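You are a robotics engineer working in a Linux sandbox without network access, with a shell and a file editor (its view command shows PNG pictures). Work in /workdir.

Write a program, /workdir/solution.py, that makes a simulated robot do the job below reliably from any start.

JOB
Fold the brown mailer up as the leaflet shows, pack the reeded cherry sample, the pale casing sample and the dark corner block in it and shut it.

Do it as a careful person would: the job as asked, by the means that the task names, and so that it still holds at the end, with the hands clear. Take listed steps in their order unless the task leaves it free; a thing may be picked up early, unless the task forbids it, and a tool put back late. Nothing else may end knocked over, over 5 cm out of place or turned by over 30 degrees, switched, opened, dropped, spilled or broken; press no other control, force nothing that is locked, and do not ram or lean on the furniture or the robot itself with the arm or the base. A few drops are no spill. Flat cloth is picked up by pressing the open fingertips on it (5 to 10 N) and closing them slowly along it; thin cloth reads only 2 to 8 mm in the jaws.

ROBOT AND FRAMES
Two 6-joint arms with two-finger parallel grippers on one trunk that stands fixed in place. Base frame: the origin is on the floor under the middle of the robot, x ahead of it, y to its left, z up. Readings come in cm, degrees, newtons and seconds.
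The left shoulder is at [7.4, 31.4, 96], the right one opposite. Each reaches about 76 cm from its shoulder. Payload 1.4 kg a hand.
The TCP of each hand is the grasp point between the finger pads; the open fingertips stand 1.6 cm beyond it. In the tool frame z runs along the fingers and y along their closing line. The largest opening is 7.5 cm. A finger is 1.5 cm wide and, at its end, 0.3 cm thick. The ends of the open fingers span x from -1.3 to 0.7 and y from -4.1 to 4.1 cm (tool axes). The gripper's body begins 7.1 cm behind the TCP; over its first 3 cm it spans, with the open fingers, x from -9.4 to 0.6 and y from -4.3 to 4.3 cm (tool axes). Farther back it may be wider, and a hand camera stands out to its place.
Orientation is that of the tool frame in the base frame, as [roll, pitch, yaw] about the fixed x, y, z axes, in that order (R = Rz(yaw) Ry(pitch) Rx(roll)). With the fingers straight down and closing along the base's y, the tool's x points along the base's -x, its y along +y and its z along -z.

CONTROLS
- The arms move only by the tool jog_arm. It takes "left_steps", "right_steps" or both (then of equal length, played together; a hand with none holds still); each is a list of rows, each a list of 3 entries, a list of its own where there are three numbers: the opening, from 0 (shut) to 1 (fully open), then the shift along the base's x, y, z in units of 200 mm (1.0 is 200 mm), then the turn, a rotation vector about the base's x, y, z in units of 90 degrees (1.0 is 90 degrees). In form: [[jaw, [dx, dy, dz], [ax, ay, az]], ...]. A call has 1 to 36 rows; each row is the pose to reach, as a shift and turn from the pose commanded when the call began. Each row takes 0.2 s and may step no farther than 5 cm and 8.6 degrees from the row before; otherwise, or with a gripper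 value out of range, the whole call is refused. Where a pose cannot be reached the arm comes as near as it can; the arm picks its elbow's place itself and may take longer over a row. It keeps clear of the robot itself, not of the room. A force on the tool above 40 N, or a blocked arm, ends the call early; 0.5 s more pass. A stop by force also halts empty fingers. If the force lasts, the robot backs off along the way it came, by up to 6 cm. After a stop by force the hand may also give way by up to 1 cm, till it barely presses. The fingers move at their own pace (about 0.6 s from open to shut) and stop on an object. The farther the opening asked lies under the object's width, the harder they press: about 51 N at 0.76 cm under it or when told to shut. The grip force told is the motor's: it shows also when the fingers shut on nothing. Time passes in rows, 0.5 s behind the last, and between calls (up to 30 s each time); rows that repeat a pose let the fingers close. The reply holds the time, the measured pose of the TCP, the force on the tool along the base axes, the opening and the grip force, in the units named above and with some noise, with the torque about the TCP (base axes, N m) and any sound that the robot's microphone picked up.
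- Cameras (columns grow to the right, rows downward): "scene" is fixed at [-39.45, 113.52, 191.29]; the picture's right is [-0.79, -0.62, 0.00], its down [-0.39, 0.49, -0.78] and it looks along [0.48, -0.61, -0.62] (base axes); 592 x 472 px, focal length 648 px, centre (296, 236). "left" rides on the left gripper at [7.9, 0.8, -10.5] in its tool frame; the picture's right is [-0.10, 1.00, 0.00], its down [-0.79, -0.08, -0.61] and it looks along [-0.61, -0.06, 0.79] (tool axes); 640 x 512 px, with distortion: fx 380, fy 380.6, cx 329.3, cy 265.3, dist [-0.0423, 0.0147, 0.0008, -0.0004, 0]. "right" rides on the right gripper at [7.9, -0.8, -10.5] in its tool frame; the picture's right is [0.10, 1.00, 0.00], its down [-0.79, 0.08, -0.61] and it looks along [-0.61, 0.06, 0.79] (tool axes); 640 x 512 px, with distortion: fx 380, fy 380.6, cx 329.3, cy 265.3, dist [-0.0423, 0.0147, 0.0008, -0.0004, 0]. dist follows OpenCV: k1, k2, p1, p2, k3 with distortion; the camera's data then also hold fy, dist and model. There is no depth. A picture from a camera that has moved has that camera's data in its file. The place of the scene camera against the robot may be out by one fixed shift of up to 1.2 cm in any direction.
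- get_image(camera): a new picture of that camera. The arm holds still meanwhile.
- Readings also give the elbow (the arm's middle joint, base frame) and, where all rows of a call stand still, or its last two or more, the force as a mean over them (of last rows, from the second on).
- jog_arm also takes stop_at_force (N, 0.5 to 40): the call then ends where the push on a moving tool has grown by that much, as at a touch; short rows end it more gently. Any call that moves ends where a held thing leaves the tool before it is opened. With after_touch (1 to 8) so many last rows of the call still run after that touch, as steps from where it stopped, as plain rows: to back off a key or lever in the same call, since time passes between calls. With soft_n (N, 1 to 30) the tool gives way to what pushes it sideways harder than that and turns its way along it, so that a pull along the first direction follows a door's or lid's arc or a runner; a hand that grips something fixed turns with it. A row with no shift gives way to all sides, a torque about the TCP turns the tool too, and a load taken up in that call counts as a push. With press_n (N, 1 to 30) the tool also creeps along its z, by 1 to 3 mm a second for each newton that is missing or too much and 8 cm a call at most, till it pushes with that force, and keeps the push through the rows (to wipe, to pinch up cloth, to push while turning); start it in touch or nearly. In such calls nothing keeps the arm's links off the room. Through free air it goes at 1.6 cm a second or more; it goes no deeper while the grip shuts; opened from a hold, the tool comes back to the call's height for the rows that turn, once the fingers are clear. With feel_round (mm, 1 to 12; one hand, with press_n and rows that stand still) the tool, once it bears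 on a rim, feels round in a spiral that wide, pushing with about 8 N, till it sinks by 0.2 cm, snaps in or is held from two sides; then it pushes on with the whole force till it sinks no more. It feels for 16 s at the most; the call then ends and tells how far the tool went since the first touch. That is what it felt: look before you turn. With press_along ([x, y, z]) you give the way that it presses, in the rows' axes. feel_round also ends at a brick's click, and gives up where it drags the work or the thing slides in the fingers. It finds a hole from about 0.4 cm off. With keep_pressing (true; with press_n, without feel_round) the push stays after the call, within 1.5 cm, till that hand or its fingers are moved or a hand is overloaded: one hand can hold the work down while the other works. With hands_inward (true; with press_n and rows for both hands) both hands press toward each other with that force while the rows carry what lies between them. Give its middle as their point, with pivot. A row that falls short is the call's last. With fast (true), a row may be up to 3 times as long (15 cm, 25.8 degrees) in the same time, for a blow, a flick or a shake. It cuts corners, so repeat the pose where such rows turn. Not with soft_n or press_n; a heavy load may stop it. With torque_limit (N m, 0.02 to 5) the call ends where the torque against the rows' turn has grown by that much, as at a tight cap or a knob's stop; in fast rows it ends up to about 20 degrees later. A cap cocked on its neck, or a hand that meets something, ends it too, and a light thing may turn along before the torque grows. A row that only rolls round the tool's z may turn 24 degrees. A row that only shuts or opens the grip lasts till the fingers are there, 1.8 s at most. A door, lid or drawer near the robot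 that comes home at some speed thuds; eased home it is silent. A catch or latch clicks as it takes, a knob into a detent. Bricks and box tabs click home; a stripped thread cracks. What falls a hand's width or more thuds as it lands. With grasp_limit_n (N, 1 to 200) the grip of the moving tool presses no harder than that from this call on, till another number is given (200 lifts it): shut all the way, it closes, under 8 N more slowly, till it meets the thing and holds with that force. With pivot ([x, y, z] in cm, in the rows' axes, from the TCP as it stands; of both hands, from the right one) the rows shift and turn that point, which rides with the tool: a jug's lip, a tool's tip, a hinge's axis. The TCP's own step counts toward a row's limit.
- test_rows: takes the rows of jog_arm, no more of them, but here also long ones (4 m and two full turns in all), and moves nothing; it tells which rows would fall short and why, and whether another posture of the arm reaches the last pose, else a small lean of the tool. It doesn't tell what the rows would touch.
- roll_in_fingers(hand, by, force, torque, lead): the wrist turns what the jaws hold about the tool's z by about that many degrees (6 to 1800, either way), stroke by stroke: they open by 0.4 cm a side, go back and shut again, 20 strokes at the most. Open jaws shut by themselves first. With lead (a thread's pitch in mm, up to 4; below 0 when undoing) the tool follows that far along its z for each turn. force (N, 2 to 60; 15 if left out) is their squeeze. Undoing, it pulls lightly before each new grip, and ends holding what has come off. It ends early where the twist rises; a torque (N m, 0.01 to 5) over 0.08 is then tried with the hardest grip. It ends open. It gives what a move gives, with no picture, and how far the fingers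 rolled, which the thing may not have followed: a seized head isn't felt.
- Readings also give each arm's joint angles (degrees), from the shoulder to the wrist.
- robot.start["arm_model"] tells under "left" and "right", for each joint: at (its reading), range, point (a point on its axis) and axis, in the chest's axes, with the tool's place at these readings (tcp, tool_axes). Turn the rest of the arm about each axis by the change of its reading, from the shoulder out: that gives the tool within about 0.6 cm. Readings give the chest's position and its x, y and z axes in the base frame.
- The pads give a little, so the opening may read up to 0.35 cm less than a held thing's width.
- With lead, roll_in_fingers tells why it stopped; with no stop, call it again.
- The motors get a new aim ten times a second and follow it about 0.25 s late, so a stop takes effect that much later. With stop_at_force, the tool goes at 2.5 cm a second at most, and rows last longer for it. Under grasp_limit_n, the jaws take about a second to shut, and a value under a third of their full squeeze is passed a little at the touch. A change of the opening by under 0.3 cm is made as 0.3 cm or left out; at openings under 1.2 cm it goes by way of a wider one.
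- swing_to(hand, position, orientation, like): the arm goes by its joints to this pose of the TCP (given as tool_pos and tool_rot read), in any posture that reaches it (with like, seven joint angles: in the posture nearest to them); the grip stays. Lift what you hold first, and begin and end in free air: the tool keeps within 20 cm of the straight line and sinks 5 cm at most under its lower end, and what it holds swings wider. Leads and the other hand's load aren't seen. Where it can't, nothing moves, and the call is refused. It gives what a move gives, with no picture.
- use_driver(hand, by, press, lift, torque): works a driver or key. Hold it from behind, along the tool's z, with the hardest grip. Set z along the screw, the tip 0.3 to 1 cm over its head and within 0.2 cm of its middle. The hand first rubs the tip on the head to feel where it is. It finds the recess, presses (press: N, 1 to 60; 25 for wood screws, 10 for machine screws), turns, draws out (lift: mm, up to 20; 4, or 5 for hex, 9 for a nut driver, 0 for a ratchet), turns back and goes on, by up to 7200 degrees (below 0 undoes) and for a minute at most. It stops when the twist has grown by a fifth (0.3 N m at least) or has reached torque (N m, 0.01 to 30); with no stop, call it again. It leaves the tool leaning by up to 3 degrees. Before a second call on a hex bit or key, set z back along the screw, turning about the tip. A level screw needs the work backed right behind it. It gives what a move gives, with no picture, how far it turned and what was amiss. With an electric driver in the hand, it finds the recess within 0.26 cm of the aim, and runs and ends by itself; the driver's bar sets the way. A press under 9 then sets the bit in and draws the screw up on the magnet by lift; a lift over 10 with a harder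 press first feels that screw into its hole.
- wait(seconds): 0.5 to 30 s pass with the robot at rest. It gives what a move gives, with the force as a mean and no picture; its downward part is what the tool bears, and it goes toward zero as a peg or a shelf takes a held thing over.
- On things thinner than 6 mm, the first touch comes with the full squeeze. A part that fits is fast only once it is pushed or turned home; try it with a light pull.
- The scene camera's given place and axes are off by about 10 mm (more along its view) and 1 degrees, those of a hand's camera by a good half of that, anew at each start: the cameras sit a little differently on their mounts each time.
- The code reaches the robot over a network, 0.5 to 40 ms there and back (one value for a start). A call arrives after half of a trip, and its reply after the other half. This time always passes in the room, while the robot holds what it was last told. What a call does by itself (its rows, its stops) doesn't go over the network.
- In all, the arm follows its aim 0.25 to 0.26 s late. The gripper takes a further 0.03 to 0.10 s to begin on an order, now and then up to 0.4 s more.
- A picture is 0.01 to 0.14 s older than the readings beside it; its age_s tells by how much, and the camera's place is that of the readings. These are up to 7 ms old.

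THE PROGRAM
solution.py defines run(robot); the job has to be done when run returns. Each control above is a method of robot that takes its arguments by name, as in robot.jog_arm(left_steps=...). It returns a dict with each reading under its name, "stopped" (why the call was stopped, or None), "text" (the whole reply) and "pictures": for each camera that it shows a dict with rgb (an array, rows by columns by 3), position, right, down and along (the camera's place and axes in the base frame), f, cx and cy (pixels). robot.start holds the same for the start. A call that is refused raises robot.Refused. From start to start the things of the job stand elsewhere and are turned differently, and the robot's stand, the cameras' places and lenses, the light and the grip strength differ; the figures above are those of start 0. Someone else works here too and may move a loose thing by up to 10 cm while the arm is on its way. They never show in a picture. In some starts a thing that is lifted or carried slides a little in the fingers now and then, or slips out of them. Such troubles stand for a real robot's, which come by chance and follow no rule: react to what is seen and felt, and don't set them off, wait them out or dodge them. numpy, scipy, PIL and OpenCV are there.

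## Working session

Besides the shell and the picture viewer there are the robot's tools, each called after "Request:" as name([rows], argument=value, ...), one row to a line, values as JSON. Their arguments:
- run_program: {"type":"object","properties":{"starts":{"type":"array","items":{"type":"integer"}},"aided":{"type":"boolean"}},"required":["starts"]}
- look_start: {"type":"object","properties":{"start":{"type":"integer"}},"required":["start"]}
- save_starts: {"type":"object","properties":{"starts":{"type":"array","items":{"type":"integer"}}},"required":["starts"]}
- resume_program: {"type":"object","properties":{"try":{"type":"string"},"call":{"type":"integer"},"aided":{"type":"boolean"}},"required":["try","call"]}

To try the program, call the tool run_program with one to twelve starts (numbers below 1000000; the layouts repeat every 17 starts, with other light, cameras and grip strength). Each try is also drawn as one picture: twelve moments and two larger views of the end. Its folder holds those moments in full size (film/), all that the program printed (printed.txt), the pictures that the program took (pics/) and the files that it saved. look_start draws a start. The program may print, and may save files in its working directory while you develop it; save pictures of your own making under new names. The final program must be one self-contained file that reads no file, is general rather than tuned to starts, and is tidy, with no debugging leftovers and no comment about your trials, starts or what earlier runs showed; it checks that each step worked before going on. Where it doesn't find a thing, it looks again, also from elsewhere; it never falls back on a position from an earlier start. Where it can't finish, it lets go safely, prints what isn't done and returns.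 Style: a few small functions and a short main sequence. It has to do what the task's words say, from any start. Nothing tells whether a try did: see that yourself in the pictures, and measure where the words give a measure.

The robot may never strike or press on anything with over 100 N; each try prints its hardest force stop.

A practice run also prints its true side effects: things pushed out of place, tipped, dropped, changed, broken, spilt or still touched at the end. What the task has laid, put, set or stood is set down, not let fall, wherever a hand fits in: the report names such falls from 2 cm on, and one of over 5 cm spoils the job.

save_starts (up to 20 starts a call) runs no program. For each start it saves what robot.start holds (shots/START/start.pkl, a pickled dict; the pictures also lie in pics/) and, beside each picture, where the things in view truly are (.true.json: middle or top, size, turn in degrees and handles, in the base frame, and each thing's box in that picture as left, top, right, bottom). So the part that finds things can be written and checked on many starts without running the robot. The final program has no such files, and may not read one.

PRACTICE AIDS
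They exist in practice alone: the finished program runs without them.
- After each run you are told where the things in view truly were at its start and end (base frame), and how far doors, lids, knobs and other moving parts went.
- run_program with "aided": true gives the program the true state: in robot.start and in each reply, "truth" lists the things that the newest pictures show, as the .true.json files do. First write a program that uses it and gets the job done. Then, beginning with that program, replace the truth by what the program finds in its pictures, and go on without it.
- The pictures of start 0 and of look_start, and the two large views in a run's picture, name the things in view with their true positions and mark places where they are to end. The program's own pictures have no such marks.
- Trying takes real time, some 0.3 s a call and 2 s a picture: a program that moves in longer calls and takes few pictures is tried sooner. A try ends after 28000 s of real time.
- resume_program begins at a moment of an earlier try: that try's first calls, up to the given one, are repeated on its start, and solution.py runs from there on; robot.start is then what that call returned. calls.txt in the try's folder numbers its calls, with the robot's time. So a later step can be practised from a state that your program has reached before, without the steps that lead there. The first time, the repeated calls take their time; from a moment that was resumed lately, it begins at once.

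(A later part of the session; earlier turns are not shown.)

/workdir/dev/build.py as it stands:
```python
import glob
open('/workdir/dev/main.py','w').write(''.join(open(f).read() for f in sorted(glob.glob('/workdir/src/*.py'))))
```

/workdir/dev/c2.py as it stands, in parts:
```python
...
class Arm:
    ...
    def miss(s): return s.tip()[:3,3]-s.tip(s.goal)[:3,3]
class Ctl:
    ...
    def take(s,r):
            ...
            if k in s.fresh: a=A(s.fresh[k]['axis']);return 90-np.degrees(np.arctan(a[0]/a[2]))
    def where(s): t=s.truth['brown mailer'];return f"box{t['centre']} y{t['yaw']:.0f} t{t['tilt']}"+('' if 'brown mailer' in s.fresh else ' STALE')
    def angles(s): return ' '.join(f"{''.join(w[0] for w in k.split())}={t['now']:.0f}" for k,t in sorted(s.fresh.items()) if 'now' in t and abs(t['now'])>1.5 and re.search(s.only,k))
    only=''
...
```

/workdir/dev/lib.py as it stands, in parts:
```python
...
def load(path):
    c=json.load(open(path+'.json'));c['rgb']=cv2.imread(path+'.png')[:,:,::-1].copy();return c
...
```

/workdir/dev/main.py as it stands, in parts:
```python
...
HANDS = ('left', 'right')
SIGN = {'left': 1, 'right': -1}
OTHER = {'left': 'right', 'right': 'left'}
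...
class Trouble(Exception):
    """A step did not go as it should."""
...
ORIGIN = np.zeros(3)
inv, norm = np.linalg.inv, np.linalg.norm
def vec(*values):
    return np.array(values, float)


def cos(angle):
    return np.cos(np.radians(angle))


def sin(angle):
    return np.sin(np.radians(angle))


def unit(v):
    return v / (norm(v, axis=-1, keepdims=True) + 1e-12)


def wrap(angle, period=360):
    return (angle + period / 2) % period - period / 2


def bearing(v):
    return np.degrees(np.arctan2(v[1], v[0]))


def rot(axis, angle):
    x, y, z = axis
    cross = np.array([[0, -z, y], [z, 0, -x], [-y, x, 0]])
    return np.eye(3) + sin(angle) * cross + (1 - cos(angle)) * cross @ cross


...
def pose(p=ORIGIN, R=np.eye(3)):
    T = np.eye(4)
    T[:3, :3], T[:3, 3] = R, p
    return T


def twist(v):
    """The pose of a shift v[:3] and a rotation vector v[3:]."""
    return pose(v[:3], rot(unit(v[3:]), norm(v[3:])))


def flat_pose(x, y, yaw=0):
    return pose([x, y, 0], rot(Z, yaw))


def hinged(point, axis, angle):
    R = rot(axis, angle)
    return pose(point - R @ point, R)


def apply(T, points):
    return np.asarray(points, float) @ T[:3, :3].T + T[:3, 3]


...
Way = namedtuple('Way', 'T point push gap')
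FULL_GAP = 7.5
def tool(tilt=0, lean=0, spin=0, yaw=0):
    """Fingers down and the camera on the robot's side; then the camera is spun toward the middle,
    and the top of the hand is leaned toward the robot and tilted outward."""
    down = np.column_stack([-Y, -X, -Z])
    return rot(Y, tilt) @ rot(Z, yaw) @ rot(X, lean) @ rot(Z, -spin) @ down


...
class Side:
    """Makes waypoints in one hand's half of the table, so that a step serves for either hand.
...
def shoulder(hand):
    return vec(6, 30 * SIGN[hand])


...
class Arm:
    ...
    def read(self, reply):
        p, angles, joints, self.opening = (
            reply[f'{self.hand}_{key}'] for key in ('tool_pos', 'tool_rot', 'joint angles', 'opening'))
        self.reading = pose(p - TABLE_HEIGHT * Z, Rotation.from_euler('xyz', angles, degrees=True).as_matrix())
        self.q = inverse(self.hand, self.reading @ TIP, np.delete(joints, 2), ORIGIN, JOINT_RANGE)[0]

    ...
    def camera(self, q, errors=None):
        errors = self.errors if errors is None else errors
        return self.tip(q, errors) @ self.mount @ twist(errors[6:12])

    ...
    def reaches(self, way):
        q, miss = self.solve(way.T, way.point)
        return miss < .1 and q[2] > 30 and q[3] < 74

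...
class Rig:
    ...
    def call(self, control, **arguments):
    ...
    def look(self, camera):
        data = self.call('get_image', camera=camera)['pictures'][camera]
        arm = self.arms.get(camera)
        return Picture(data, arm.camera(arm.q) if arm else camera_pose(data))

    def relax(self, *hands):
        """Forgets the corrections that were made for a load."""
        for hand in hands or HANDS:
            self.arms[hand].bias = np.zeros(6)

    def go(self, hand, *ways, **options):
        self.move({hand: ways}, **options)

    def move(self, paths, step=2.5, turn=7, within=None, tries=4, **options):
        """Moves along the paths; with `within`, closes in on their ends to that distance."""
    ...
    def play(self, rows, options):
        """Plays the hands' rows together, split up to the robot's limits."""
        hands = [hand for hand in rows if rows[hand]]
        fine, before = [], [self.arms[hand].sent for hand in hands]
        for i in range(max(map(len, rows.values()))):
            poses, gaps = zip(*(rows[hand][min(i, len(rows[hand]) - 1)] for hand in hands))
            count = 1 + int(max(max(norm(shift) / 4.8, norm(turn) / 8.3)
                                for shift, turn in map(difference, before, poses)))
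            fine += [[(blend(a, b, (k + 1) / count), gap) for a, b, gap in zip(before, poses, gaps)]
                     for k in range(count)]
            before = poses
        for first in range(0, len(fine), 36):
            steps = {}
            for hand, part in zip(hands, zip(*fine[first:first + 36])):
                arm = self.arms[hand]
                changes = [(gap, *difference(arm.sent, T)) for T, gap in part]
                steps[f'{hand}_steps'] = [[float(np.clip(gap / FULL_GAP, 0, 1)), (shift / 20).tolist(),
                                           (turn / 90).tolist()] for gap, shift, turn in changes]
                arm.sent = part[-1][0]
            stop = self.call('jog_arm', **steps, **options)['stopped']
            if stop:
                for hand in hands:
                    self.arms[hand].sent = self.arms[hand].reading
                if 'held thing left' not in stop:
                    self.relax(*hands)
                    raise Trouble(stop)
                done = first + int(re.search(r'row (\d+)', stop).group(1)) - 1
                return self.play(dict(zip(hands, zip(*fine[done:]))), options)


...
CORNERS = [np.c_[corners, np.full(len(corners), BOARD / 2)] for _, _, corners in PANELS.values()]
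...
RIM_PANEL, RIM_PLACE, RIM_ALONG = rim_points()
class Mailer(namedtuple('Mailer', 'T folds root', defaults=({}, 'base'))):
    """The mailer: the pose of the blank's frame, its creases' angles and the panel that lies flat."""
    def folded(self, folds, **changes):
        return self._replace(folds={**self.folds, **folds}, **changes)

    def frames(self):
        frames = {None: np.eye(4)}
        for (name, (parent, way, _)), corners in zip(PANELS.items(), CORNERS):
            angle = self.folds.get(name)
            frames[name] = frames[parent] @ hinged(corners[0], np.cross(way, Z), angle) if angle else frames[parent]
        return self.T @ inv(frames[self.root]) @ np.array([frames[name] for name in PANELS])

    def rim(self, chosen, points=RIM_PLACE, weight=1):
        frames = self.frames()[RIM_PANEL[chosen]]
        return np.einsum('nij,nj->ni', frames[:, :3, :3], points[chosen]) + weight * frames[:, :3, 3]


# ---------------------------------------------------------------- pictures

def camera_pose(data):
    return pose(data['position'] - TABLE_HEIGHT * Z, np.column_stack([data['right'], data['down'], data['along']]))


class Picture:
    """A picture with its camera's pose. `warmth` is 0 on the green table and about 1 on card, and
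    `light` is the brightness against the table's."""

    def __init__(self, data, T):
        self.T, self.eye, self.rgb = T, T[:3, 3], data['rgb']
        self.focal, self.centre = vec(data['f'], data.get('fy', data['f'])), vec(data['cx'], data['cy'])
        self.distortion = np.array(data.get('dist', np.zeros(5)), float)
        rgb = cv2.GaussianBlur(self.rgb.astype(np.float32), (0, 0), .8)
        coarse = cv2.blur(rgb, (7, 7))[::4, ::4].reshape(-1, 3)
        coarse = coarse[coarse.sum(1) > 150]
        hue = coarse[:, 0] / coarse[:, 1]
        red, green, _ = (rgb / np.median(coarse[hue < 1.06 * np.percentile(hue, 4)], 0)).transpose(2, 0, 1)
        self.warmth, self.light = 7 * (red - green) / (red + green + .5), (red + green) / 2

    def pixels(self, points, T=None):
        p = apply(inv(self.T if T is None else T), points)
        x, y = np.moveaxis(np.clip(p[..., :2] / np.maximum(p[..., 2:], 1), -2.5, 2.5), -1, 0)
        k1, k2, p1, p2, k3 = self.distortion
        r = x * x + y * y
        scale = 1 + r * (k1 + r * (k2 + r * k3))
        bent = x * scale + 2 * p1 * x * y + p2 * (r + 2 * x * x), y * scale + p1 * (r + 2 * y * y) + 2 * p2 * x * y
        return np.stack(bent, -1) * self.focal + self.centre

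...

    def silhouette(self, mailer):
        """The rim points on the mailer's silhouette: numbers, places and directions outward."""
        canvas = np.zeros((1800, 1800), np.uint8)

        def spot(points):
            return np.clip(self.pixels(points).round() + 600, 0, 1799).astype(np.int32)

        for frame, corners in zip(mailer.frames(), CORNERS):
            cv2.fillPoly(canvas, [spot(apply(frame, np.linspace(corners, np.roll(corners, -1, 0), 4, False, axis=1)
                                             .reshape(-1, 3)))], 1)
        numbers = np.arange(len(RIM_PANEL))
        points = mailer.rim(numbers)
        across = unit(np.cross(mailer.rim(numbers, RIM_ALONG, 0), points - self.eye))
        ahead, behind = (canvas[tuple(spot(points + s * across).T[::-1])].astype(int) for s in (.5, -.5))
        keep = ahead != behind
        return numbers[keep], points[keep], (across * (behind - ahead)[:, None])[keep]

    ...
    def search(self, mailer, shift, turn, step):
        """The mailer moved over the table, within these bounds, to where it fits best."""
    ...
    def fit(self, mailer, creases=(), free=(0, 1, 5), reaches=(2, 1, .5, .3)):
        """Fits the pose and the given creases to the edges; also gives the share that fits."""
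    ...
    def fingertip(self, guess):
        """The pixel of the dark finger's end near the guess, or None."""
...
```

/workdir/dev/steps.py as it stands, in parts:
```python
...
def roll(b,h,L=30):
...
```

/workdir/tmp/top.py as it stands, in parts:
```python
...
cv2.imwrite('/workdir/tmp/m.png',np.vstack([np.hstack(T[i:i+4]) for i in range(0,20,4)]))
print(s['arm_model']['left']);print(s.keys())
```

View /workdir/tmp/m.png

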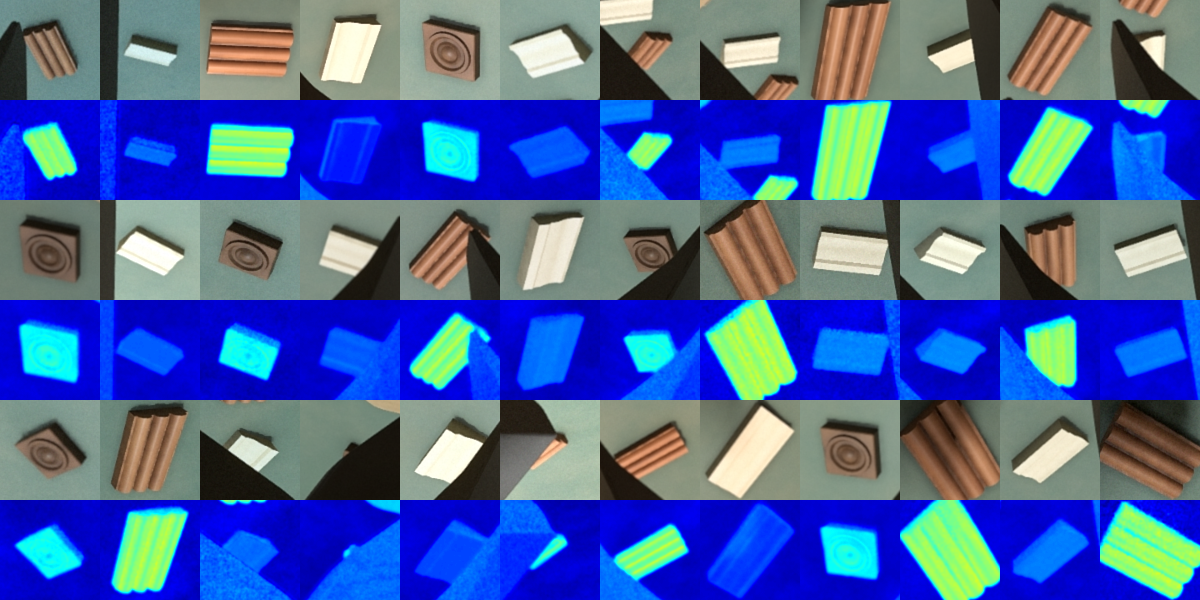

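```bash
cd /workdir && python - <<'E'
import re
s=open('src/a_core.py').read()
s=s.replace("""            stop = self.call('jog_arm', **steps, **options)['stopped']
            if stop:
""","""            reply = self.call('jog_arm', **steps, **options)
            stop = reply['stopped'] or next((key for key in reply if 'out of reach' in key), None)
            if stop:
""")
s=s.replace("""def hinged(point, axis, angle):""","""def spoke(angle):
    \"\"\"The way a panel points, outward and up, when it is raised by this angle.\"\"\"
    return vec(cos(angle), 0, sin(angle))


def hinged(point, axis, angle):""")
open('src/a_core.py','w').write(s)
s=open('src/b_eye.py').read()
s=s.replace('''    def silhouette(self, mailer):
        """The rim points on the mailer's silhouette: numbers, places and directions outward."""
        canvas = np.zeros((1800, 1800), np.uint8)

        def spot(points):
            return np.clip(self.pixels(points).round() + 600, 0, 1799).astype(np.int32)

        for frame, corners in zip(mailer.frames(), CORNERS):
            cv2.fillPoly(canvas, [spot(apply(frame, np.linspace(corners, np.roll(corners, -1, 0), 4, False, axis=1)
                                             .reshape(-1, 3)))], 1)
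        numbers = np.arange(len(RIM_PANEL))
        points = mailer.rim(numbers)
        across = unit(np.cross(mailer.rim(numbers, RIM_ALONG, 0), points - self.eye))
        ahead, behind = (canvas[tuple(spot(points + s * across).T[::-1])].astype(int) for s in (.5, -.5))
        keep = ahead != behind
''','''    def hidden(self, mailer, points):
        """1 for the points that are in line with the mailer, else 0."""
        def spot(places):
            return np.clip(self.pixels(places).round() + 600, 0, 1799).astype(np.int32)

        canvas = np.zeros((1800, 1800), np.uint8)
        for frame, corners in zip(mailer.frames(), CORNERS):
            outline = np.linspace(corners, np.roll(corners, -1, 0), 4, False, axis=1).reshape(-1, 3)
            cv2.fillPoly(canvas, [spot(apply(frame, outline))], 1)
        return canvas[tuple(np.moveaxis(spot(points), -1, 0)[::-1])].astype(int)

    def silhouette(self, mailer):
        """The rim points on the mailer's silhouette: numbers, places and directions outward."""
        numbers = np.arange(len(RIM_PANEL))
        points = mailer.rim(numbers)
        across = unit(np.cross(mailer.rim(numbers, RIM_ALONG, 0), points - self.eye))
        ahead, behind = self.hidden(mailer, [points + across / 2, points - across / 2])
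        keep = ahead != behind
''')
s=s.replace('''# ---------------------------------------------------------------- pictures
''','''# ---------------------------------------------------------------- the samples

Kind = namedtuple('Kind', 'length width hue slot')  # slot: its place along the box
KINDS = {'reeded cherry sample': Kind(7.5, 4.4, 1.74, -5.35),
         'pale casing sample': Kind(7.5, 4.4, .55, 5.35),
         'dark corner block': Kind(4.6, 4.6, 1.34, 0)}
THICKNESS = 1.8
Sample = namedtuple('Sample', 'place heading')


def grid(step, z):
    """Points over the part of the table that is within reach, as an image."""
    return np.stack(np.broadcast_arrays(np.arange(15, 78, step), np.arange(-72, 72, step)[:, None], z), -1)


# ---------------------------------------------------------------- pictures
''')
s=s.replace('''        self.warmth, self.light = 7 * (red - green) / (red + green + .5), (red + green) / 2
''','''        self.warmth, self.light = 7 * (red - green) / (red + green + .5), (red + green) / 2
        self.hue = 7 * (red - green) / (red + green + .02)
''')
s=s.replace('''`warmth` is 0 on the green table and about 1 on card, and
    `light` is the brightness against the table's."""''','''`hue` is 0 on the green table and about 1 on card, `warmth` is
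    the same but fades in the dark, and `light` is the brightness against the table's."""''')
s+='''
    def bare(self, points):
        return (abs(self.at(self.warmth, points)) < .2) & (self.at(self.light, points) > .4)

    def samples(self, mailer):
        """The samples that lie in full view beside the mailer, each with its misfit."""
        _, labels = cv2.connectedComponents(cv2.erode((self.light < .3).astype(np.uint8), np.ones((5, 5))))
        fingers = cv2.dilate((np.isin(labels, labels[-1]) & (labels > 0)).astype(np.uint8), np.ones((11, 11)))
        points = grid(.15, THICKNESS / 2)
        wood = ((self.hue > .3) | (self.light > 1.5)) & (fingers == 0)
        wood = (self.at(wood.astype(np.float32), points) > .5) & (self.hidden(mailer, points) == 0)
        wood = cv2.morphologyEx(wood.astype(np.uint8), cv2.MORPH_OPEN, np.ones((7, 7)))
        count, labels, stats, _ = cv2.connectedComponentsWithStats(wood)
        for label in (k for k in range(1, count) if 600 < stats[k, 4] < 3200):
            blob = labels == label
            ring = cv2.dilate(blob.astype(np.uint8), np.ones((13, 13))).astype(bool) & ~blob
            hue = np.median(self.at(self.hue, points[blob]))
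            place, sides, angle = cv2.minAreaRect(points[blob][:, :2].astype(np.float32))
            slant = (place - self.eye[:2]) / self.eye[2] * THICKNESS
            sides = sides - abs(slant @ rot(Z, angle)[:2, :2])
            for name, kind in KINDS.items():
                misfit = (norm(np.sort(sides) - (kind.width, kind.length)) + 3 * max(0, abs(hue - kind.hue) - .2)
                          + 1.5 * max(0, .7 - self.bare(points[ring]).mean()))
                if misfit < 1.3:
                    yield misfit, name, Sample(vec(*place), angle + 90 * sides.argmax())
'''
open('src/b_eye.py','w').write(s)
E
cat > src/c_setup.py <<'E'


# ---------------------------------------------------------------- looking

FLAT_PLACE = flat_pose(40, -10)  # where the back wall is folded
STATION = flat_pose(43, 0, -90)  # where the box is finished
BLANK_MIDDLE = vec(0, 3, 0)
SEEN = .4  # the share of the silhouette that has to fit


def aloft(hand, out=38, away=28, up=24, gap=0):
    return Side(hand, flat_pose(0, 0, -90))([out, away, up], tool(), gap=gap)


def pointing(hand, target, distance, tilt, lean, spin=0, gap=0):
    R = tool(tilt, lean, spin)
    return Side(hand, flat_pose(*target[:2], -90))(-distance * R[:, 2], R, gap=gap)


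def outlooks(hand):
    """Poses from which a hand's camera covers its half of the table."""
    return [aloft(hand, 14, 27), aloft(hand, 28, 44), aloft(hand, 46, 27)]


class Job(Rig):
    """The robot with what it knows of the things on the table."""

    def __init__(self, robot):
        super().__init__(robot)
        self.mailer, self.samples, self.bare = Mailer(flat_pose(44, -8)), {}, None

    def side(self, hand):
        return Side(hand, self.mailer.T)

    def expect(self, folds, **changes):
        self.mailer = self.mailer.folded(folds, **changes)

    def see(self, hand, *creases):
        """Measures the mailer's pose and the given creases; looks again from elsewhere if need be."""
        arm = self.arms[hand]
        here = Way(arm.tip(arm.goal), ORIGIN, ORIGIN, arm.gap)
        for step in (None, [-2, 3 * SIGN[hand], 4], [0, 8 * SIGN[hand], 2]):
            if step:
                self.go(hand, here._replace(T=pose(step) @ here.T))
            picture = self.look(hand)
            mailer, share = picture.fit(self.mailer, creases)
            if share < .7:
                moved = picture.fit(picture.search(self.mailer, 12, 36, 1.5), creases)
                mailer, share = moved if moved[1] > share + .05 else (mailer, share)
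            if share > SEEN:
                self.mailer = mailer
                return [mailer.folds[name] for name in creases]
        raise Trouble('the mailer is not to be seen where it should be')

    def note_samples(self, pictures):
        sightings = sorted((entry for picture in pictures for entry in picture.samples(self.mailer)),
                           key=lambda entry: -entry[0])
        found = {name: sample for _, name, sample in sightings}
        self.samples.update(found)
        return found


# The doubt in an arm's joint zeros, its camera's place and turn on the hand, and its shoulder's place.
ERROR_SPREAD = vec(.7, .7, .7, 4, 1.5, 2, .4, .4, .6, .6, .6, .6, 1.5, .5, .5)
Shot = namedtuple('Shot', 'arm q picture edges')


def fingertips_in(picture, arm):
    """Pairs of a fingertip's place on the hand and its pixel."""
    tips = [vec(.54, y, -.08) for y in ([0] if arm.opening < .1 else vec(-1, 1) * (arm.opening / 2 + .2))]
    pixels = [picture.fingertip(picture.pixels(tip, arm.mount @ twist(arm.errors[6:12]))) for tip in tips]
    return [(tip, pixel) for tip, pixel in zip(tips, pixels) if pixel is not None]


def fit_errors(job, shots, tips):
    """Fits both arms' errors and the blank's pose to the shots; tells whether they all agree."""
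    def misses(v):
        errors, blank = dict(zip(HANDS, v[3:].reshape(2, -1))), flat_pose(*v[:3])
        edges = [((apply(picture.T @ inv(arm.camera(q, errors[arm.hand])) @ blank, RIM_PLACE[numbers]) - seen)
                  * outward).sum(1) for arm, q, picture, (numbers, seen, outward, _) in shots]
        pixels = [picture.pixels(tip, arm.mount @ twist(errors[arm.hand][6:12])) - pixel
                  for arm, picture, (tip, pixel) in tips]
        return edges, np.r_[np.ravel(pixels) / 3, v[3:] / np.tile(ERROR_SPREAD, 2) / 2]

    def weighted(v):
        edges, others = misses(v)
        return np.r_[np.concatenate(edges), others]

    T = job.mailer.T
    v = least_squares(weighted, np.r_[T[:2, 3], bearing(T[:, 0]), np.zeros(30)], ftol=1e-4).x
    if max(np.median(abs(edges)) for edges in misses(v)[0]) > .4:
        return False
    job.mailer = Mailer(flat_pose(*v[:3]))
    for hand, errors in zip(HANDS, v[3:].reshape(2, -1)):
        job.arms[hand].errors = errors
    return True


def calibrate(job, views):
    """Learns the errors of arms and cameras from pictures of the flat blank, and gives these."""
    for _ in range(3):
        shots, tips, taken = [], [], []
        for hand, arm in job.arms.items():
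            for way in filter(arm.reaches, views(hand, apply(job.mailer.T, BLANK_MIDDLE))):
                job.go(hand, way, way, step=4)
                picture = job.look(hand)
                taken.append((arm, arm.q, picture))
                tips += [(arm, picture, tip) for tip in fingertips_in(picture, arm)]
                mailer, share = picture.fit(picture.search(job.mailer, 12, 18, 2), (), range(6), (3, 2, 1, .5, .3))
                edges = picture.edges(mailer, .3)
                if share > SEEN and len(edges[0]) > 50:
                    shots.append(Shot(arm, arm.q, picture, edges))
            job.go(hand, aloft(hand), step=4)
        enough = all(sum(shot.arm is arm for shot in shots) > 1 for arm in job.arms.values())
        if enough and fit_errors(job, shots, tips):
            for arm, q, picture in taken:
                picture.T = arm.camera(q)
            return [picture for _, _, picture in taken]
        find_blank(job)
    raise Trouble('the pictures of the blank do not agree')


def wide_views(hand, middle):
    target = np.clip(middle[0], 36, 48), SIGN[hand] * np.clip(SIGN[hand] * middle[1], -12, 20)
    return [pointing(hand, target, 20, 20, 5, gap=FULL_GAP), pointing(hand, target, 17, 40, 12),
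            pointing(hand, target, 19, 25, 0, -45), *outlooks(hand)]


def close_views(hand, middle):
    target = middle + [4, 6 * SIGN[hand], 0]
    return [pointing(hand, target, *view) for view in (
        (16, 5, 5, 45, FULL_GAP), (15, 5, 32, 0, FULL_GAP), (13, 45, 30), (15, 50, 5), (17, 20, 5, -50),
        (16, 45, 0, -85))]


def find_blank(job):
    for out, away in (14, 30), (26, 40):
        job.move({hand: [aloft(hand, out, away)] for hand in HANDS}, step=4)
        fits = [picture.fit(picture.search(Mailer(flat_pose(44, -8)), 28, 180, 2), (), range(6), (3, 2, 1, .5))
                for picture in map(job.look, HANDS)]
        mailer, share = max(fits, key=lambda fit: fit[1])
        if share > SEEN:
            job.mailer = Mailer(flat_pose(*mailer.T[:2, 3], bearing(mailer.T[:, 0])))
            return job.move({hand: [aloft(hand)] for hand in HANDS}, step=4)
    raise Trouble('the flat mailer was not found')


def survey(job):
    """Finds the blank, the samples and the free parts of the table."""
    find_blank(job)
    pictures = calibrate(job, wide_views)
    job.bare = np.any([picture.bare(grid(1, 0)) for picture in pictures], 0)
    job.note_samples(pictures)
    for name in KINDS.keys() - job.samples.keys():
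        find_sample(job, name)


# ---------------------------------------------------------------- handling the samples

PACKING_LEAN = 25  # clears both the upright lid and the front wall


def nearer_hand(place):
    return 'left' if place[1] > 0 else 'right'


def poke(hand, place, z, push=ORIGIN, gap=0):
    """The fingertips at a place, the hand leaning back as far as the reach demands."""
    reach = place[:2] - shoulder(hand)
    lean = np.clip((norm(reach) - 42) * 2, 0, 40)
    return Way(pose([*place[:2], z], rot(Z, bearing(reach) - 90) @ tool(0, lean)), ORIGIN, push, gap)


def find_sample(job, name):
    """Looks for a sample where it was last seen, then all over the table; gives the hand for it."""
    def view_of(place):
        hand = nearer_hand(place)
        return hand, poke(hand, place - unit(place - shoulder(hand)) * 4, 14, gap=FULL_GAP)

    hands = HANDS[::SIGN[nearer_hand(job.samples[name].place)]] if name in job.samples else HANDS
    views = [(hand, way._replace(gap=gap)) for gap in (0, FULL_GAP) for hand in hands for way in outlooks(hand)]
    views[:0] = [view_of(job.samples[name].place)] if name in job.samples else []
    for hand, way in views:
        job.move({hand: [way], OTHER[hand]: [aloft(OTHER[hand])]}, step=4)
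        if name in job.note_samples([job.look(hand)]):
            return nearer_hand(job.samples[name].place)
    raise Trouble(f'the {name} was not found')


def around(sample, lean, tilt=0):
    """Makes waypoints for the fingers on the two long sides of a sample."""
    R = rot(Z, sample.heading - 90)
    return lambda z, gap, down=0: Way(pose([*sample.place - .35 * R[:2, 1], z], R @ tool(tilt, lean)),
                                      vec(.54, 0, 0), -down * Z, gap)


def ways_to_hold(job, name, sample, slants):
    """Those of the slants (lean, tilt) at which a hand can hold the sample, each with its heading."""
    hand, kind = nearer_hand(sample.place), KINDS[name]
    radial = bearing(sample.place - shoulder(hand))
    offsets = wrap(sample.heading - radial + np.arange(0, 360, 90 if kind.length == kind.width else 180))
    for slant in slants:
        for offset in sorted(offsets[abs(offsets) < 105], key=abs):
            held = Sample(sample.place, radial + offset)
            at = around(held, *slant)
            camera_clear = slant[0] == 0 or apply(at(0, 0).T, [9.5, 0, -12])[0] > 20.5
            if camera_clear and all(job.arms[hand].reaches(at(z, 0)) for z in (0, 8)):
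                yield held, slant


def pull_closer(job, hand, place):
    nearer = place - 6 * unit(place - shoulder(hand))
    job.go(hand, poke(hand, place, 7), poke(hand, place, 3), within=.3)
    job.go(hand, poke(hand, place, 1.4, -4 * Z), poke(hand, nearer, 1.4, -4 * Z), step=.6)
    job.go(hand, poke(hand, nearer, 2.5), poke(hand, nearer, 10))


def grips(job, hand, name):
    return abs(job.arms[hand].opening - KINDS[name].width) < .6


def pick_up(job, name, slants):
    """Takes a sample and lifts it a little; gives the hand and its slant, or None after a miss."""
    hand = find_sample(job, name)
    sample = job.samples[name]
    held, slant = next(ways_to_hold(job, name, sample, slants), (None, None))
    if not held:
        return pull_closer(job, hand, sample.place)
    at = around(held, *slant)
    job.relax()
    above = at(0, FULL_GAP)
    job.go(hand, above._replace(T=above.T @ pose(-10 * Z)), within=.3)
    sample = job.note_samples([job.look(hand)]).get(name)
    if not sample or norm(sample.place - held.place) > 2.5:
        return None
    at = around(Sample(sample.place, held.heading + np.clip(wrap(sample.heading - held.heading, 90), -8, 8)), *slant)
    job.go(hand, at(3.5, FULL_GAP), within=.25)
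    job.go(hand, at(.35, FULL_GAP), step=1, within=.25)
    job.go(hand, *[at(.35, gap) for gap in (6, 5, 4, 3, 3, 3)], grasp_limit_n=40)
    if not grips(job, hand, name):
        return job.go(hand, *[at(.5, FULL_GAP)] * 3, at(10, FULL_GAP))
    job.go(hand, at(3.5, 3))
    return hand, slant


def footprint(name, sample, margin=0):
    half = vec(KINDS[name].length, KINDS[name].width) / 2 + margin
    return sample.place + vec(*itertools.product((-1, 0, 1), repeat=2)) * half @ rot(Z, -sample.heading)[:2, :2]


def in_the_way(job, points):
    """Whether the blank or the hands will sweep over one of these points."""
    path = np.linspace(apply(job.mailer.T, BLANK_MIDDLE), apply(FLAT_PLACE, BLANK_MIDDLE), 6)[:, :2]
    x, y = points.T
    return bool((norm(points[:, None] - path, axis=2) < 27).any()
                or ((x < 55.5) & (-42 < y) & (y < 26) | (x < 52) & (abs(y) < 42)).any())


def parking_place(job, name, hand, slant):
    """A free place on the table that is out of the way and from which the sample can be packed."""
    cells = grid(1, 0)[..., :2]
    others = [sample.place for other, sample in job.samples.items() if other != name]
    own = norm(cells - job.samples[name].place, axis=2) < 5
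    free = cv2.morphologyEx((job.bare | own).astype(np.uint8), cv2.MORPH_CLOSE, np.ones((3, 3)))
    for place in sorted(cells[free > 0], key=lambda place: norm(place - vec(46, 46 * SIGN[hand]))):
        sample = Sample(place, np.clip(bearing(place - shoulder(hand)), -10, 10))
        corners = footprint(name, sample, .6)
        if (nearer_hand(place) == hand and not in_the_way(job, corners)
                and map_coordinates(free, (corners - cells[0, 0]).T[::-1], order=0).all()
                and all(norm((place - other) / [10, 8]) > 1 for other in others)
                and len(list(ways_to_hold(job, name, sample, [slant, (PACKING_LEAN, 0)]))) > 1):
            return sample
    raise Trouble(f'there is no room to put the {name} aside')


def ready_to_pack(job, name):
    return any(ways_to_hold(job, name, job.samples[name], [(PACKING_LEAN, 0)]))


def put_aside(job, name):
    """Moves a sample to where it is out of the way and easy to take."""
    for _ in range(6):
        if ready_to_pack(job, name) and not in_the_way(job, footprint(name, job.samples[name])):
            return
        taken = pick_up(job, name, [(PACKING_LEAN, 0), (PACKING_LEAN, 10), (PACKING_LEAN, -10), (12, 0), (0, 0)])
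        if taken:
            hand, (lean, tilt) = taken
            job.samples[name] = parking_place(job, name, hand, (lean, 0))
            at = around(job.samples[name], lean)
            job.go(hand, at(3.5, 3), within=.3)
            job.go(hand, at(.3, 3, 2), step=.6)
            job.go(hand, *[at(.5, 6.5)] * 3, at(8, 6.5))
        find_sample(job, name)
    raise Trouble(f'the {name} could not be put aside')


# ---------------------------------------------------------------- sliding the blank

DRAG_SPOTS = vec([18, 0, 0], [-18, 0, 0], [0, -9, 0], [0, 25, 0], [12, -8.8, 0], [-12, -8.8, 0],
                 [11, 18.5, 0], [-11, 18.5, 0], [12, 8.8, 0], [-12, 8.8, 0])
DRAG_FORCE = 5


def drag_tracks(job, shift, turn):
    """Two fingertips' tracks, as far apart as can be, for this move of the blank."""
    T = job.mailer.T
    middle = apply(T, BLANK_MIDDLE)
    table_edge = np.percentile(grid(1, 0)[0, job.bare[job.bare.any(1)].argmax(1), 0], 10)
    for part in 1, .6, .3:
        tracks = np.stack([apply(pose(shift * t) @ hinged(middle, Z, turn * t) @ T, DRAG_SPOTS)
                           for t in np.linspace(0, part, 10)], 1)
        usable = [[track for track in tracks if track[:, 0].min() > max(table_edge + 2, 25)
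                   and norm(track[:, :2] - shoulder(hand), axis=1).max() < 58] for hand in HANDS]
        spread, pair = max((((a - b)[:, 1].min(), (a, b)) for a, b in itertools.product(*usable)),
                           key=lambda entry: entry[0], default=(0, None))
        if spread > 19:
            return dict(zip(HANDS, pair))
    raise Trouble('the hands do not reach the blank')


def slide_blank(job):
    """Slides the flat blank under two fingertips to where the folding begins."""
    press = -DRAG_FORCE * Z
    for _ in range(12):
        middle = apply(job.mailer.T, BLANK_MIDDLE)
        job.move({hand: [pointing(hand, [42, np.clip(middle[1], -12, 4) + 8 * SIGN[hand]], 18, 22, 8)]
                  for hand in HANDS}, step=4)
        job.see(nearer_hand(middle))
        shift = apply(FLAT_PLACE, BLANK_MIDDLE) - apply(job.mailer.T, BLANK_MIDDLE)
        turn = -bearing(job.mailer.T[:, 0])
        if abs(turn) < 4 and norm(shift) < 1.5:
            return job.move({hand: [aloft(hand)] for hand in HANDS}, step=4)
        tracks = drag_tracks(job, shift, np.clip(turn * 1.2, -55, 55)).items()
        job.move({hand: [poke(hand, track[0], 6), poke(hand, track[0], 1.5)] for hand, track in tracks}, step=3)
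        job.move({hand: [poke(hand, track[0], 0, press)] for hand, track in tracks}, step=.5)
        job.move({hand: [poke(hand, b, 0, press + DRAG_FORCE / 2 * unit(b - a)) for a, b in zip(track, track[1:])]
                  for hand, track in tracks}, step=2)
        job.move({hand: [poke(hand, track[-1], 0, press), poke(hand, track[-1], 1.2), poke(hand, track[-1], 6)]
                  for hand, track in tracks})
        (a, b), (c, d) = (track[[0, -1]] for _, track in tracks)
        job.expect({}, T=pose((b + d - a - c) / 2) @ hinged((a + c) / 2, Z, .85 * wrap(bearing(b - d) - bearing(a - c)))
                   @ job.mailer.T)
    raise Trouble('the blank could not be slid into place')


def make_room(job):
    for name in sorted(KINDS, key=lambda name: job.samples[name].place[0]):
        put_aside(job, name)
    slide_blank(job)
    calibrate(job, close_views)
E
python - <<'E'
s=open('/workdir/src/b_eye.py').read()
s=s.replace("self.T, self.eye, self.rgb = T, T[:3, 3], data['rgb']","self.T = T")
s=s.replace("cv2.GaussianBlur(self.rgb.astype","cv2.GaussianBlur(data['rgb'].astype")
s=s.replace('''    def pixels(self, points, T=None):''','''    @property
    def eye(self):
        return self.T[:3, 3]

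    def pixels(self, points, T=None):''')
open('/workdir/src/b_eye.py','w').write(s)
E
python dev/build.py; cat > tmp/t3.py <<'E'
import sys,pickle,json,time; sys.path.insert(0,'/workdir/dev')
from main import *
np.set_printoptions(precision=1,suppress=True,linewidth=200)
for i in range(17):
    s=pickle.load(open(f'shots/{i}/start.pkl','rb'));o=[]
    T={t['name']:t for c in('scene',)+HANDS for t in json.load(open(f'shots/{i}/pics/000_{c}.true.json'))['things']};t=T['brown mailer']
    for c in HANDS:
        d=s['pictures'][c];p=Picture(d,camera_pose(d));M=Mailer(flat_pose(*t['centre'][:2],t['yaw']))
        m,q=p.fit(p.search(M,6,6,1),free=range(6),reaches=(3,2,1,.5,.3))
        if q>.4: p.T=M.T@inv(m.T)@p.T
        t0=time.time()
        for e,n,sm in p.samples(M): o.append(f"{c[0]}{'' if q>.4 else '?'} {n.split()[0]} {e:.1f} {sm.place-T[n]['centre'][:2]} {wrap(sm.heading-T[n]['yaw']-90,90 if 'block' in n else 180):.0f}")
    print(i,' | '.join(o),round(time.time()-t0,1))
E
python tmp/t3.py
```

```text
0 l pale 0.9 [-0.2  0.5] 1 0.1
1 l reeded 0.2 [0.1 0.1] -0 | l pale 0.4 [0.  0.1] 2 | r dark 0.2 [-0.1  0.1] 1 0.1
2 l? pale 0.2 [-0.6  0.7] -3 | r pale 0.2 [0.1 0.4] -0 | r reeded 0.4 [-0.3  0. ] 3 0.1
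3 l reeded 0.2 [ 0.1 -0.1] 0 | r dark 1.1 [0.2 0.5] 1 0.1
4 l pale 1.0 [ 21.1 -33.9] -9 | l reeded 0.4 [-0.2 -0.2] 1 | r dark 0.2 [ 0.1 -0. ] 1 0.1
5 l reeded 1.3 [0.8 1.7] -23 | l pale 0.3 [0.  0.2] 1 | r dark 0.3 [-0.3  0. ] 0 | r reeded 0.3 [ 0.1 -0.1] 0 0.1
6 r reeded 0.6 [ 0.1 -0.1] 0 0.1
7 l pale 0.5 [-0.  -0.1] 0 | r dark 0.3 [-0.1 -0. ] 1 0.1
8 l reeded 0.2 [ 0.3 -0. ] -0 | r dark 0.4 [-0.1 -0. ] -1 | r pale 0.2 [0.2 0.1] -1 0.1
9 l pale 0.2 [0.1 0.1] -1 | l reeded 0.2 [-0.1  0.1] 1 | r dark 0.4 [0.1 0.1] 1 0.1
10 l reeded 0.3 [ 0.3 -0. ] -0 0.1
11 l pale 1.0 [-0.3  0.1] -0 0.1
12 l dark 0.5 [-0.2 -0.1] -1 | l pale 0.5 [0.3 0. ] -0 | l reeded 0.2 [0.1 0.2] -0 | r dark 0.4 [-0.2 -0.1] 5 0.1
13 l pale 0.7 [-0.1 -0.2] 1 | l reeded 0.3 [0.1 0.1] 0 | r dark 0.2 [-0.1  0. ] -0 | r pale 1.2 [-0.4 -0.2] 0 0.1
14 l pale 0.3 [0.1 0.1] -1 | l reeded 0.5 [-0.1  0.1] 0 | r pale 0.2 [0.2 0.1] -1 0.1
15 l reeded 0.7 [0.  0.4] -1 | l pale 0.1 [-0.   0.1] 0 | r reeded 0.6 [-0.  -0.1] -2 0.1
16 l pale 0.2 [ 0.2 -0.1] -1 | l reeded 0.3 [0.3 0.1] -1 | r dark 0.3 [-0.2 -0. ] -2 | r pale 1.1 [-0.2 -0.5] -2 0.1
```

```bash
cd /workdir && sed -i 's/+ 1.5 \* max(0, .7 - self.bare/+ 2.5 * max(0, .7 - self.bare/' src/b_eye.py && python dev/build.py && cat > dev/drv.py <<'E'
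"""dev wrapper: runs steps of dev/main.py, logs truth against estimates, writes checkpoints"""
import sys,pickle,time,traceback,os,re
sys.path.insert(0,'/workdir/dev')
import main as M
from main import *
np.set_printoptions(precision=1,suppress=True,linewidth=250)
class Spy:
    def __init__(s,robot,n=0,truth=None):
        s.r=robot;s.n=n;s.truth=truth or {};s.fresh={};s.log=[];s.Refused=robot.Refused;s.start=robot.start;s.t=0;s.f=open('log.txt','w');s.job=None;s.take('start',{},robot.start)
    def say(s,*a): print(f'#{s.n} t{s.t:.0f}',*a,file=s.f,flush=True)
    def take(s,name,kw,r):
        s.t=r.get('t',s.t);s.last=r
        if 'truth' in r: s.fresh={t['name'].replace('brown mailer ',''):t for t in r['truth']};s.truth.update(s.fresh)
        if r.get('heard'): s.say('HEARD',r['heard'])
        if r.get('stopped'): s.say('STOPPED',r['stopped'])
        s.log.append(dict(n=s.n,name=name,kw=kw,r={k:v for k,v in r.items() if k not in('pictures','arm_model')},goal={h:(a.tip(a.goal),a.point,a.push,a.errors) for h,a in s.job.arms.items()} if s.job else None))
    def __getattr__(s,name):
        def call(**kw):
            s.n+=1
            try: r=getattr(s.r,name)(**kw)
            except s.r.Refused as e: s.say('REFUSED',e);raise
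            s.take(name,kw,r);return r
        return call
    def angles(s): return ' '.join(f"{''.join(w[0] for w in k.split())}={t['now']:.0f}" for k,t in sorted(s.fresh.items()) if 'now' in t and abs(t['now'])>1.5)
    def where(s):
        t=s.fresh.get('brown mailer');return f"box{t['centre']} y{t['yaw']:.0f} t{t['tilt']}" if t else 'box?'
def estimate(m):
    F=m.frames()[0];return f"est{F[:3,3]} y{bearing(F[:,0]):.1f} "+' '.join(f"{''.join(w[0] for w in k.split())}={v:.0f}" for k,v in m.folds.items())
def drive(robot,steps,resume=None,patch=None):
    t0=time.time()
    if resume:
        job,n,truth=pickle.load(open(f'/workdir/runs/{resume}.pkl','rb'));spy=job.robot=Spy(robot,n,truth)
    else: spy=Spy(robot);job=Job(spy)
    spy.job=job;shares=[];fits=[]
    def hook(owner,name,after):
        f=getattr(owner,name)
        def g(*a,**k):
            try: r=f(*a,**k)
            except Trouble as e: spy.say('  trouble in',name,e);raise
            after(a,r);return r
        setattr(owner,name,g)
    def fitted(a,r): shares.append(round(r[1],2));fits.append((spy.n,a[0].T,a[1],a[2:],r))
    hook(Picture,'fit',fitted)
    def seen(a,r): spy.say('see',a[1],a[2:],np.array(shares)*100,'\n     ',estimate(job.mailer),'\n     ',spy.where(),spy.angles());shares.clear()
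    hook(Job,'see',seen)
    def cal(a,r):
        spy.say('cal',r,np.array(shares)*100,'tips',len(a[2]),estimate(job.mailer),spy.where());shares.clear()
        for h,arm in job.arms.items(): spy.say('   ',h,arm.errors)
    hook(M,'fit_errors',cal)
    def noted(a,r): spy.say('samples',[f"{n.split()[0]} {s.place} e{s.place-spy.truth[n]['centre'][:2]} {wrap(s.heading-spy.truth[n]['yaw']-90,90):.0f}" if n in spy.truth else n for n,s in r.items()])
    hook(Job,'note_samples',noted)
    for n in('pick_up','parking_place','pull_closer'): hook(M,n,lambda a,r,n=n:spy.say(n,a[1],r))
    for n in getattr(M,'TRACE',TRACE):
        if hasattr(M,n): hook(M,n,lambda a,r,n=n:spy.say('done',n,r if isinstance(r,(bool,float,np.bool_)) else '',[round(x.opening,2) for x in job.arms.values()]))
    if patch: patch(job,spy)
    try:
        for name,f in steps:
            f(job);spy.say('STEP',name,f'real {time.time()-t0:.0f}');print(name,spy.n,end='; ')
            job.robot=None;pickle.dump((job,spy.n,spy.truth),open(name+'.pkl','wb'));job.robot=spy
    except Exception as e:
        print('FAIL',spy.n,repr(e)[:300]);spy.say(traceback.format_exc())
    print(f'real {time.time()-t0:.0f} sim {spy.t:.0f}');pickle.dump((spy.log,fits),open('log.pkl','wb'))
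TRACE='lift_edge pinch fold_ear prefold nudge raise_side close_roll fold_wing crease_tuck place_in_box'.split()
E
cat > solution.py <<'E'
import sys; sys.path.insert(0,'/workdir/dev')
from drv import *
def run(robot): drive(robot,[('survey',survey),('room',make_room)])
E
```

```text
(no output)
```

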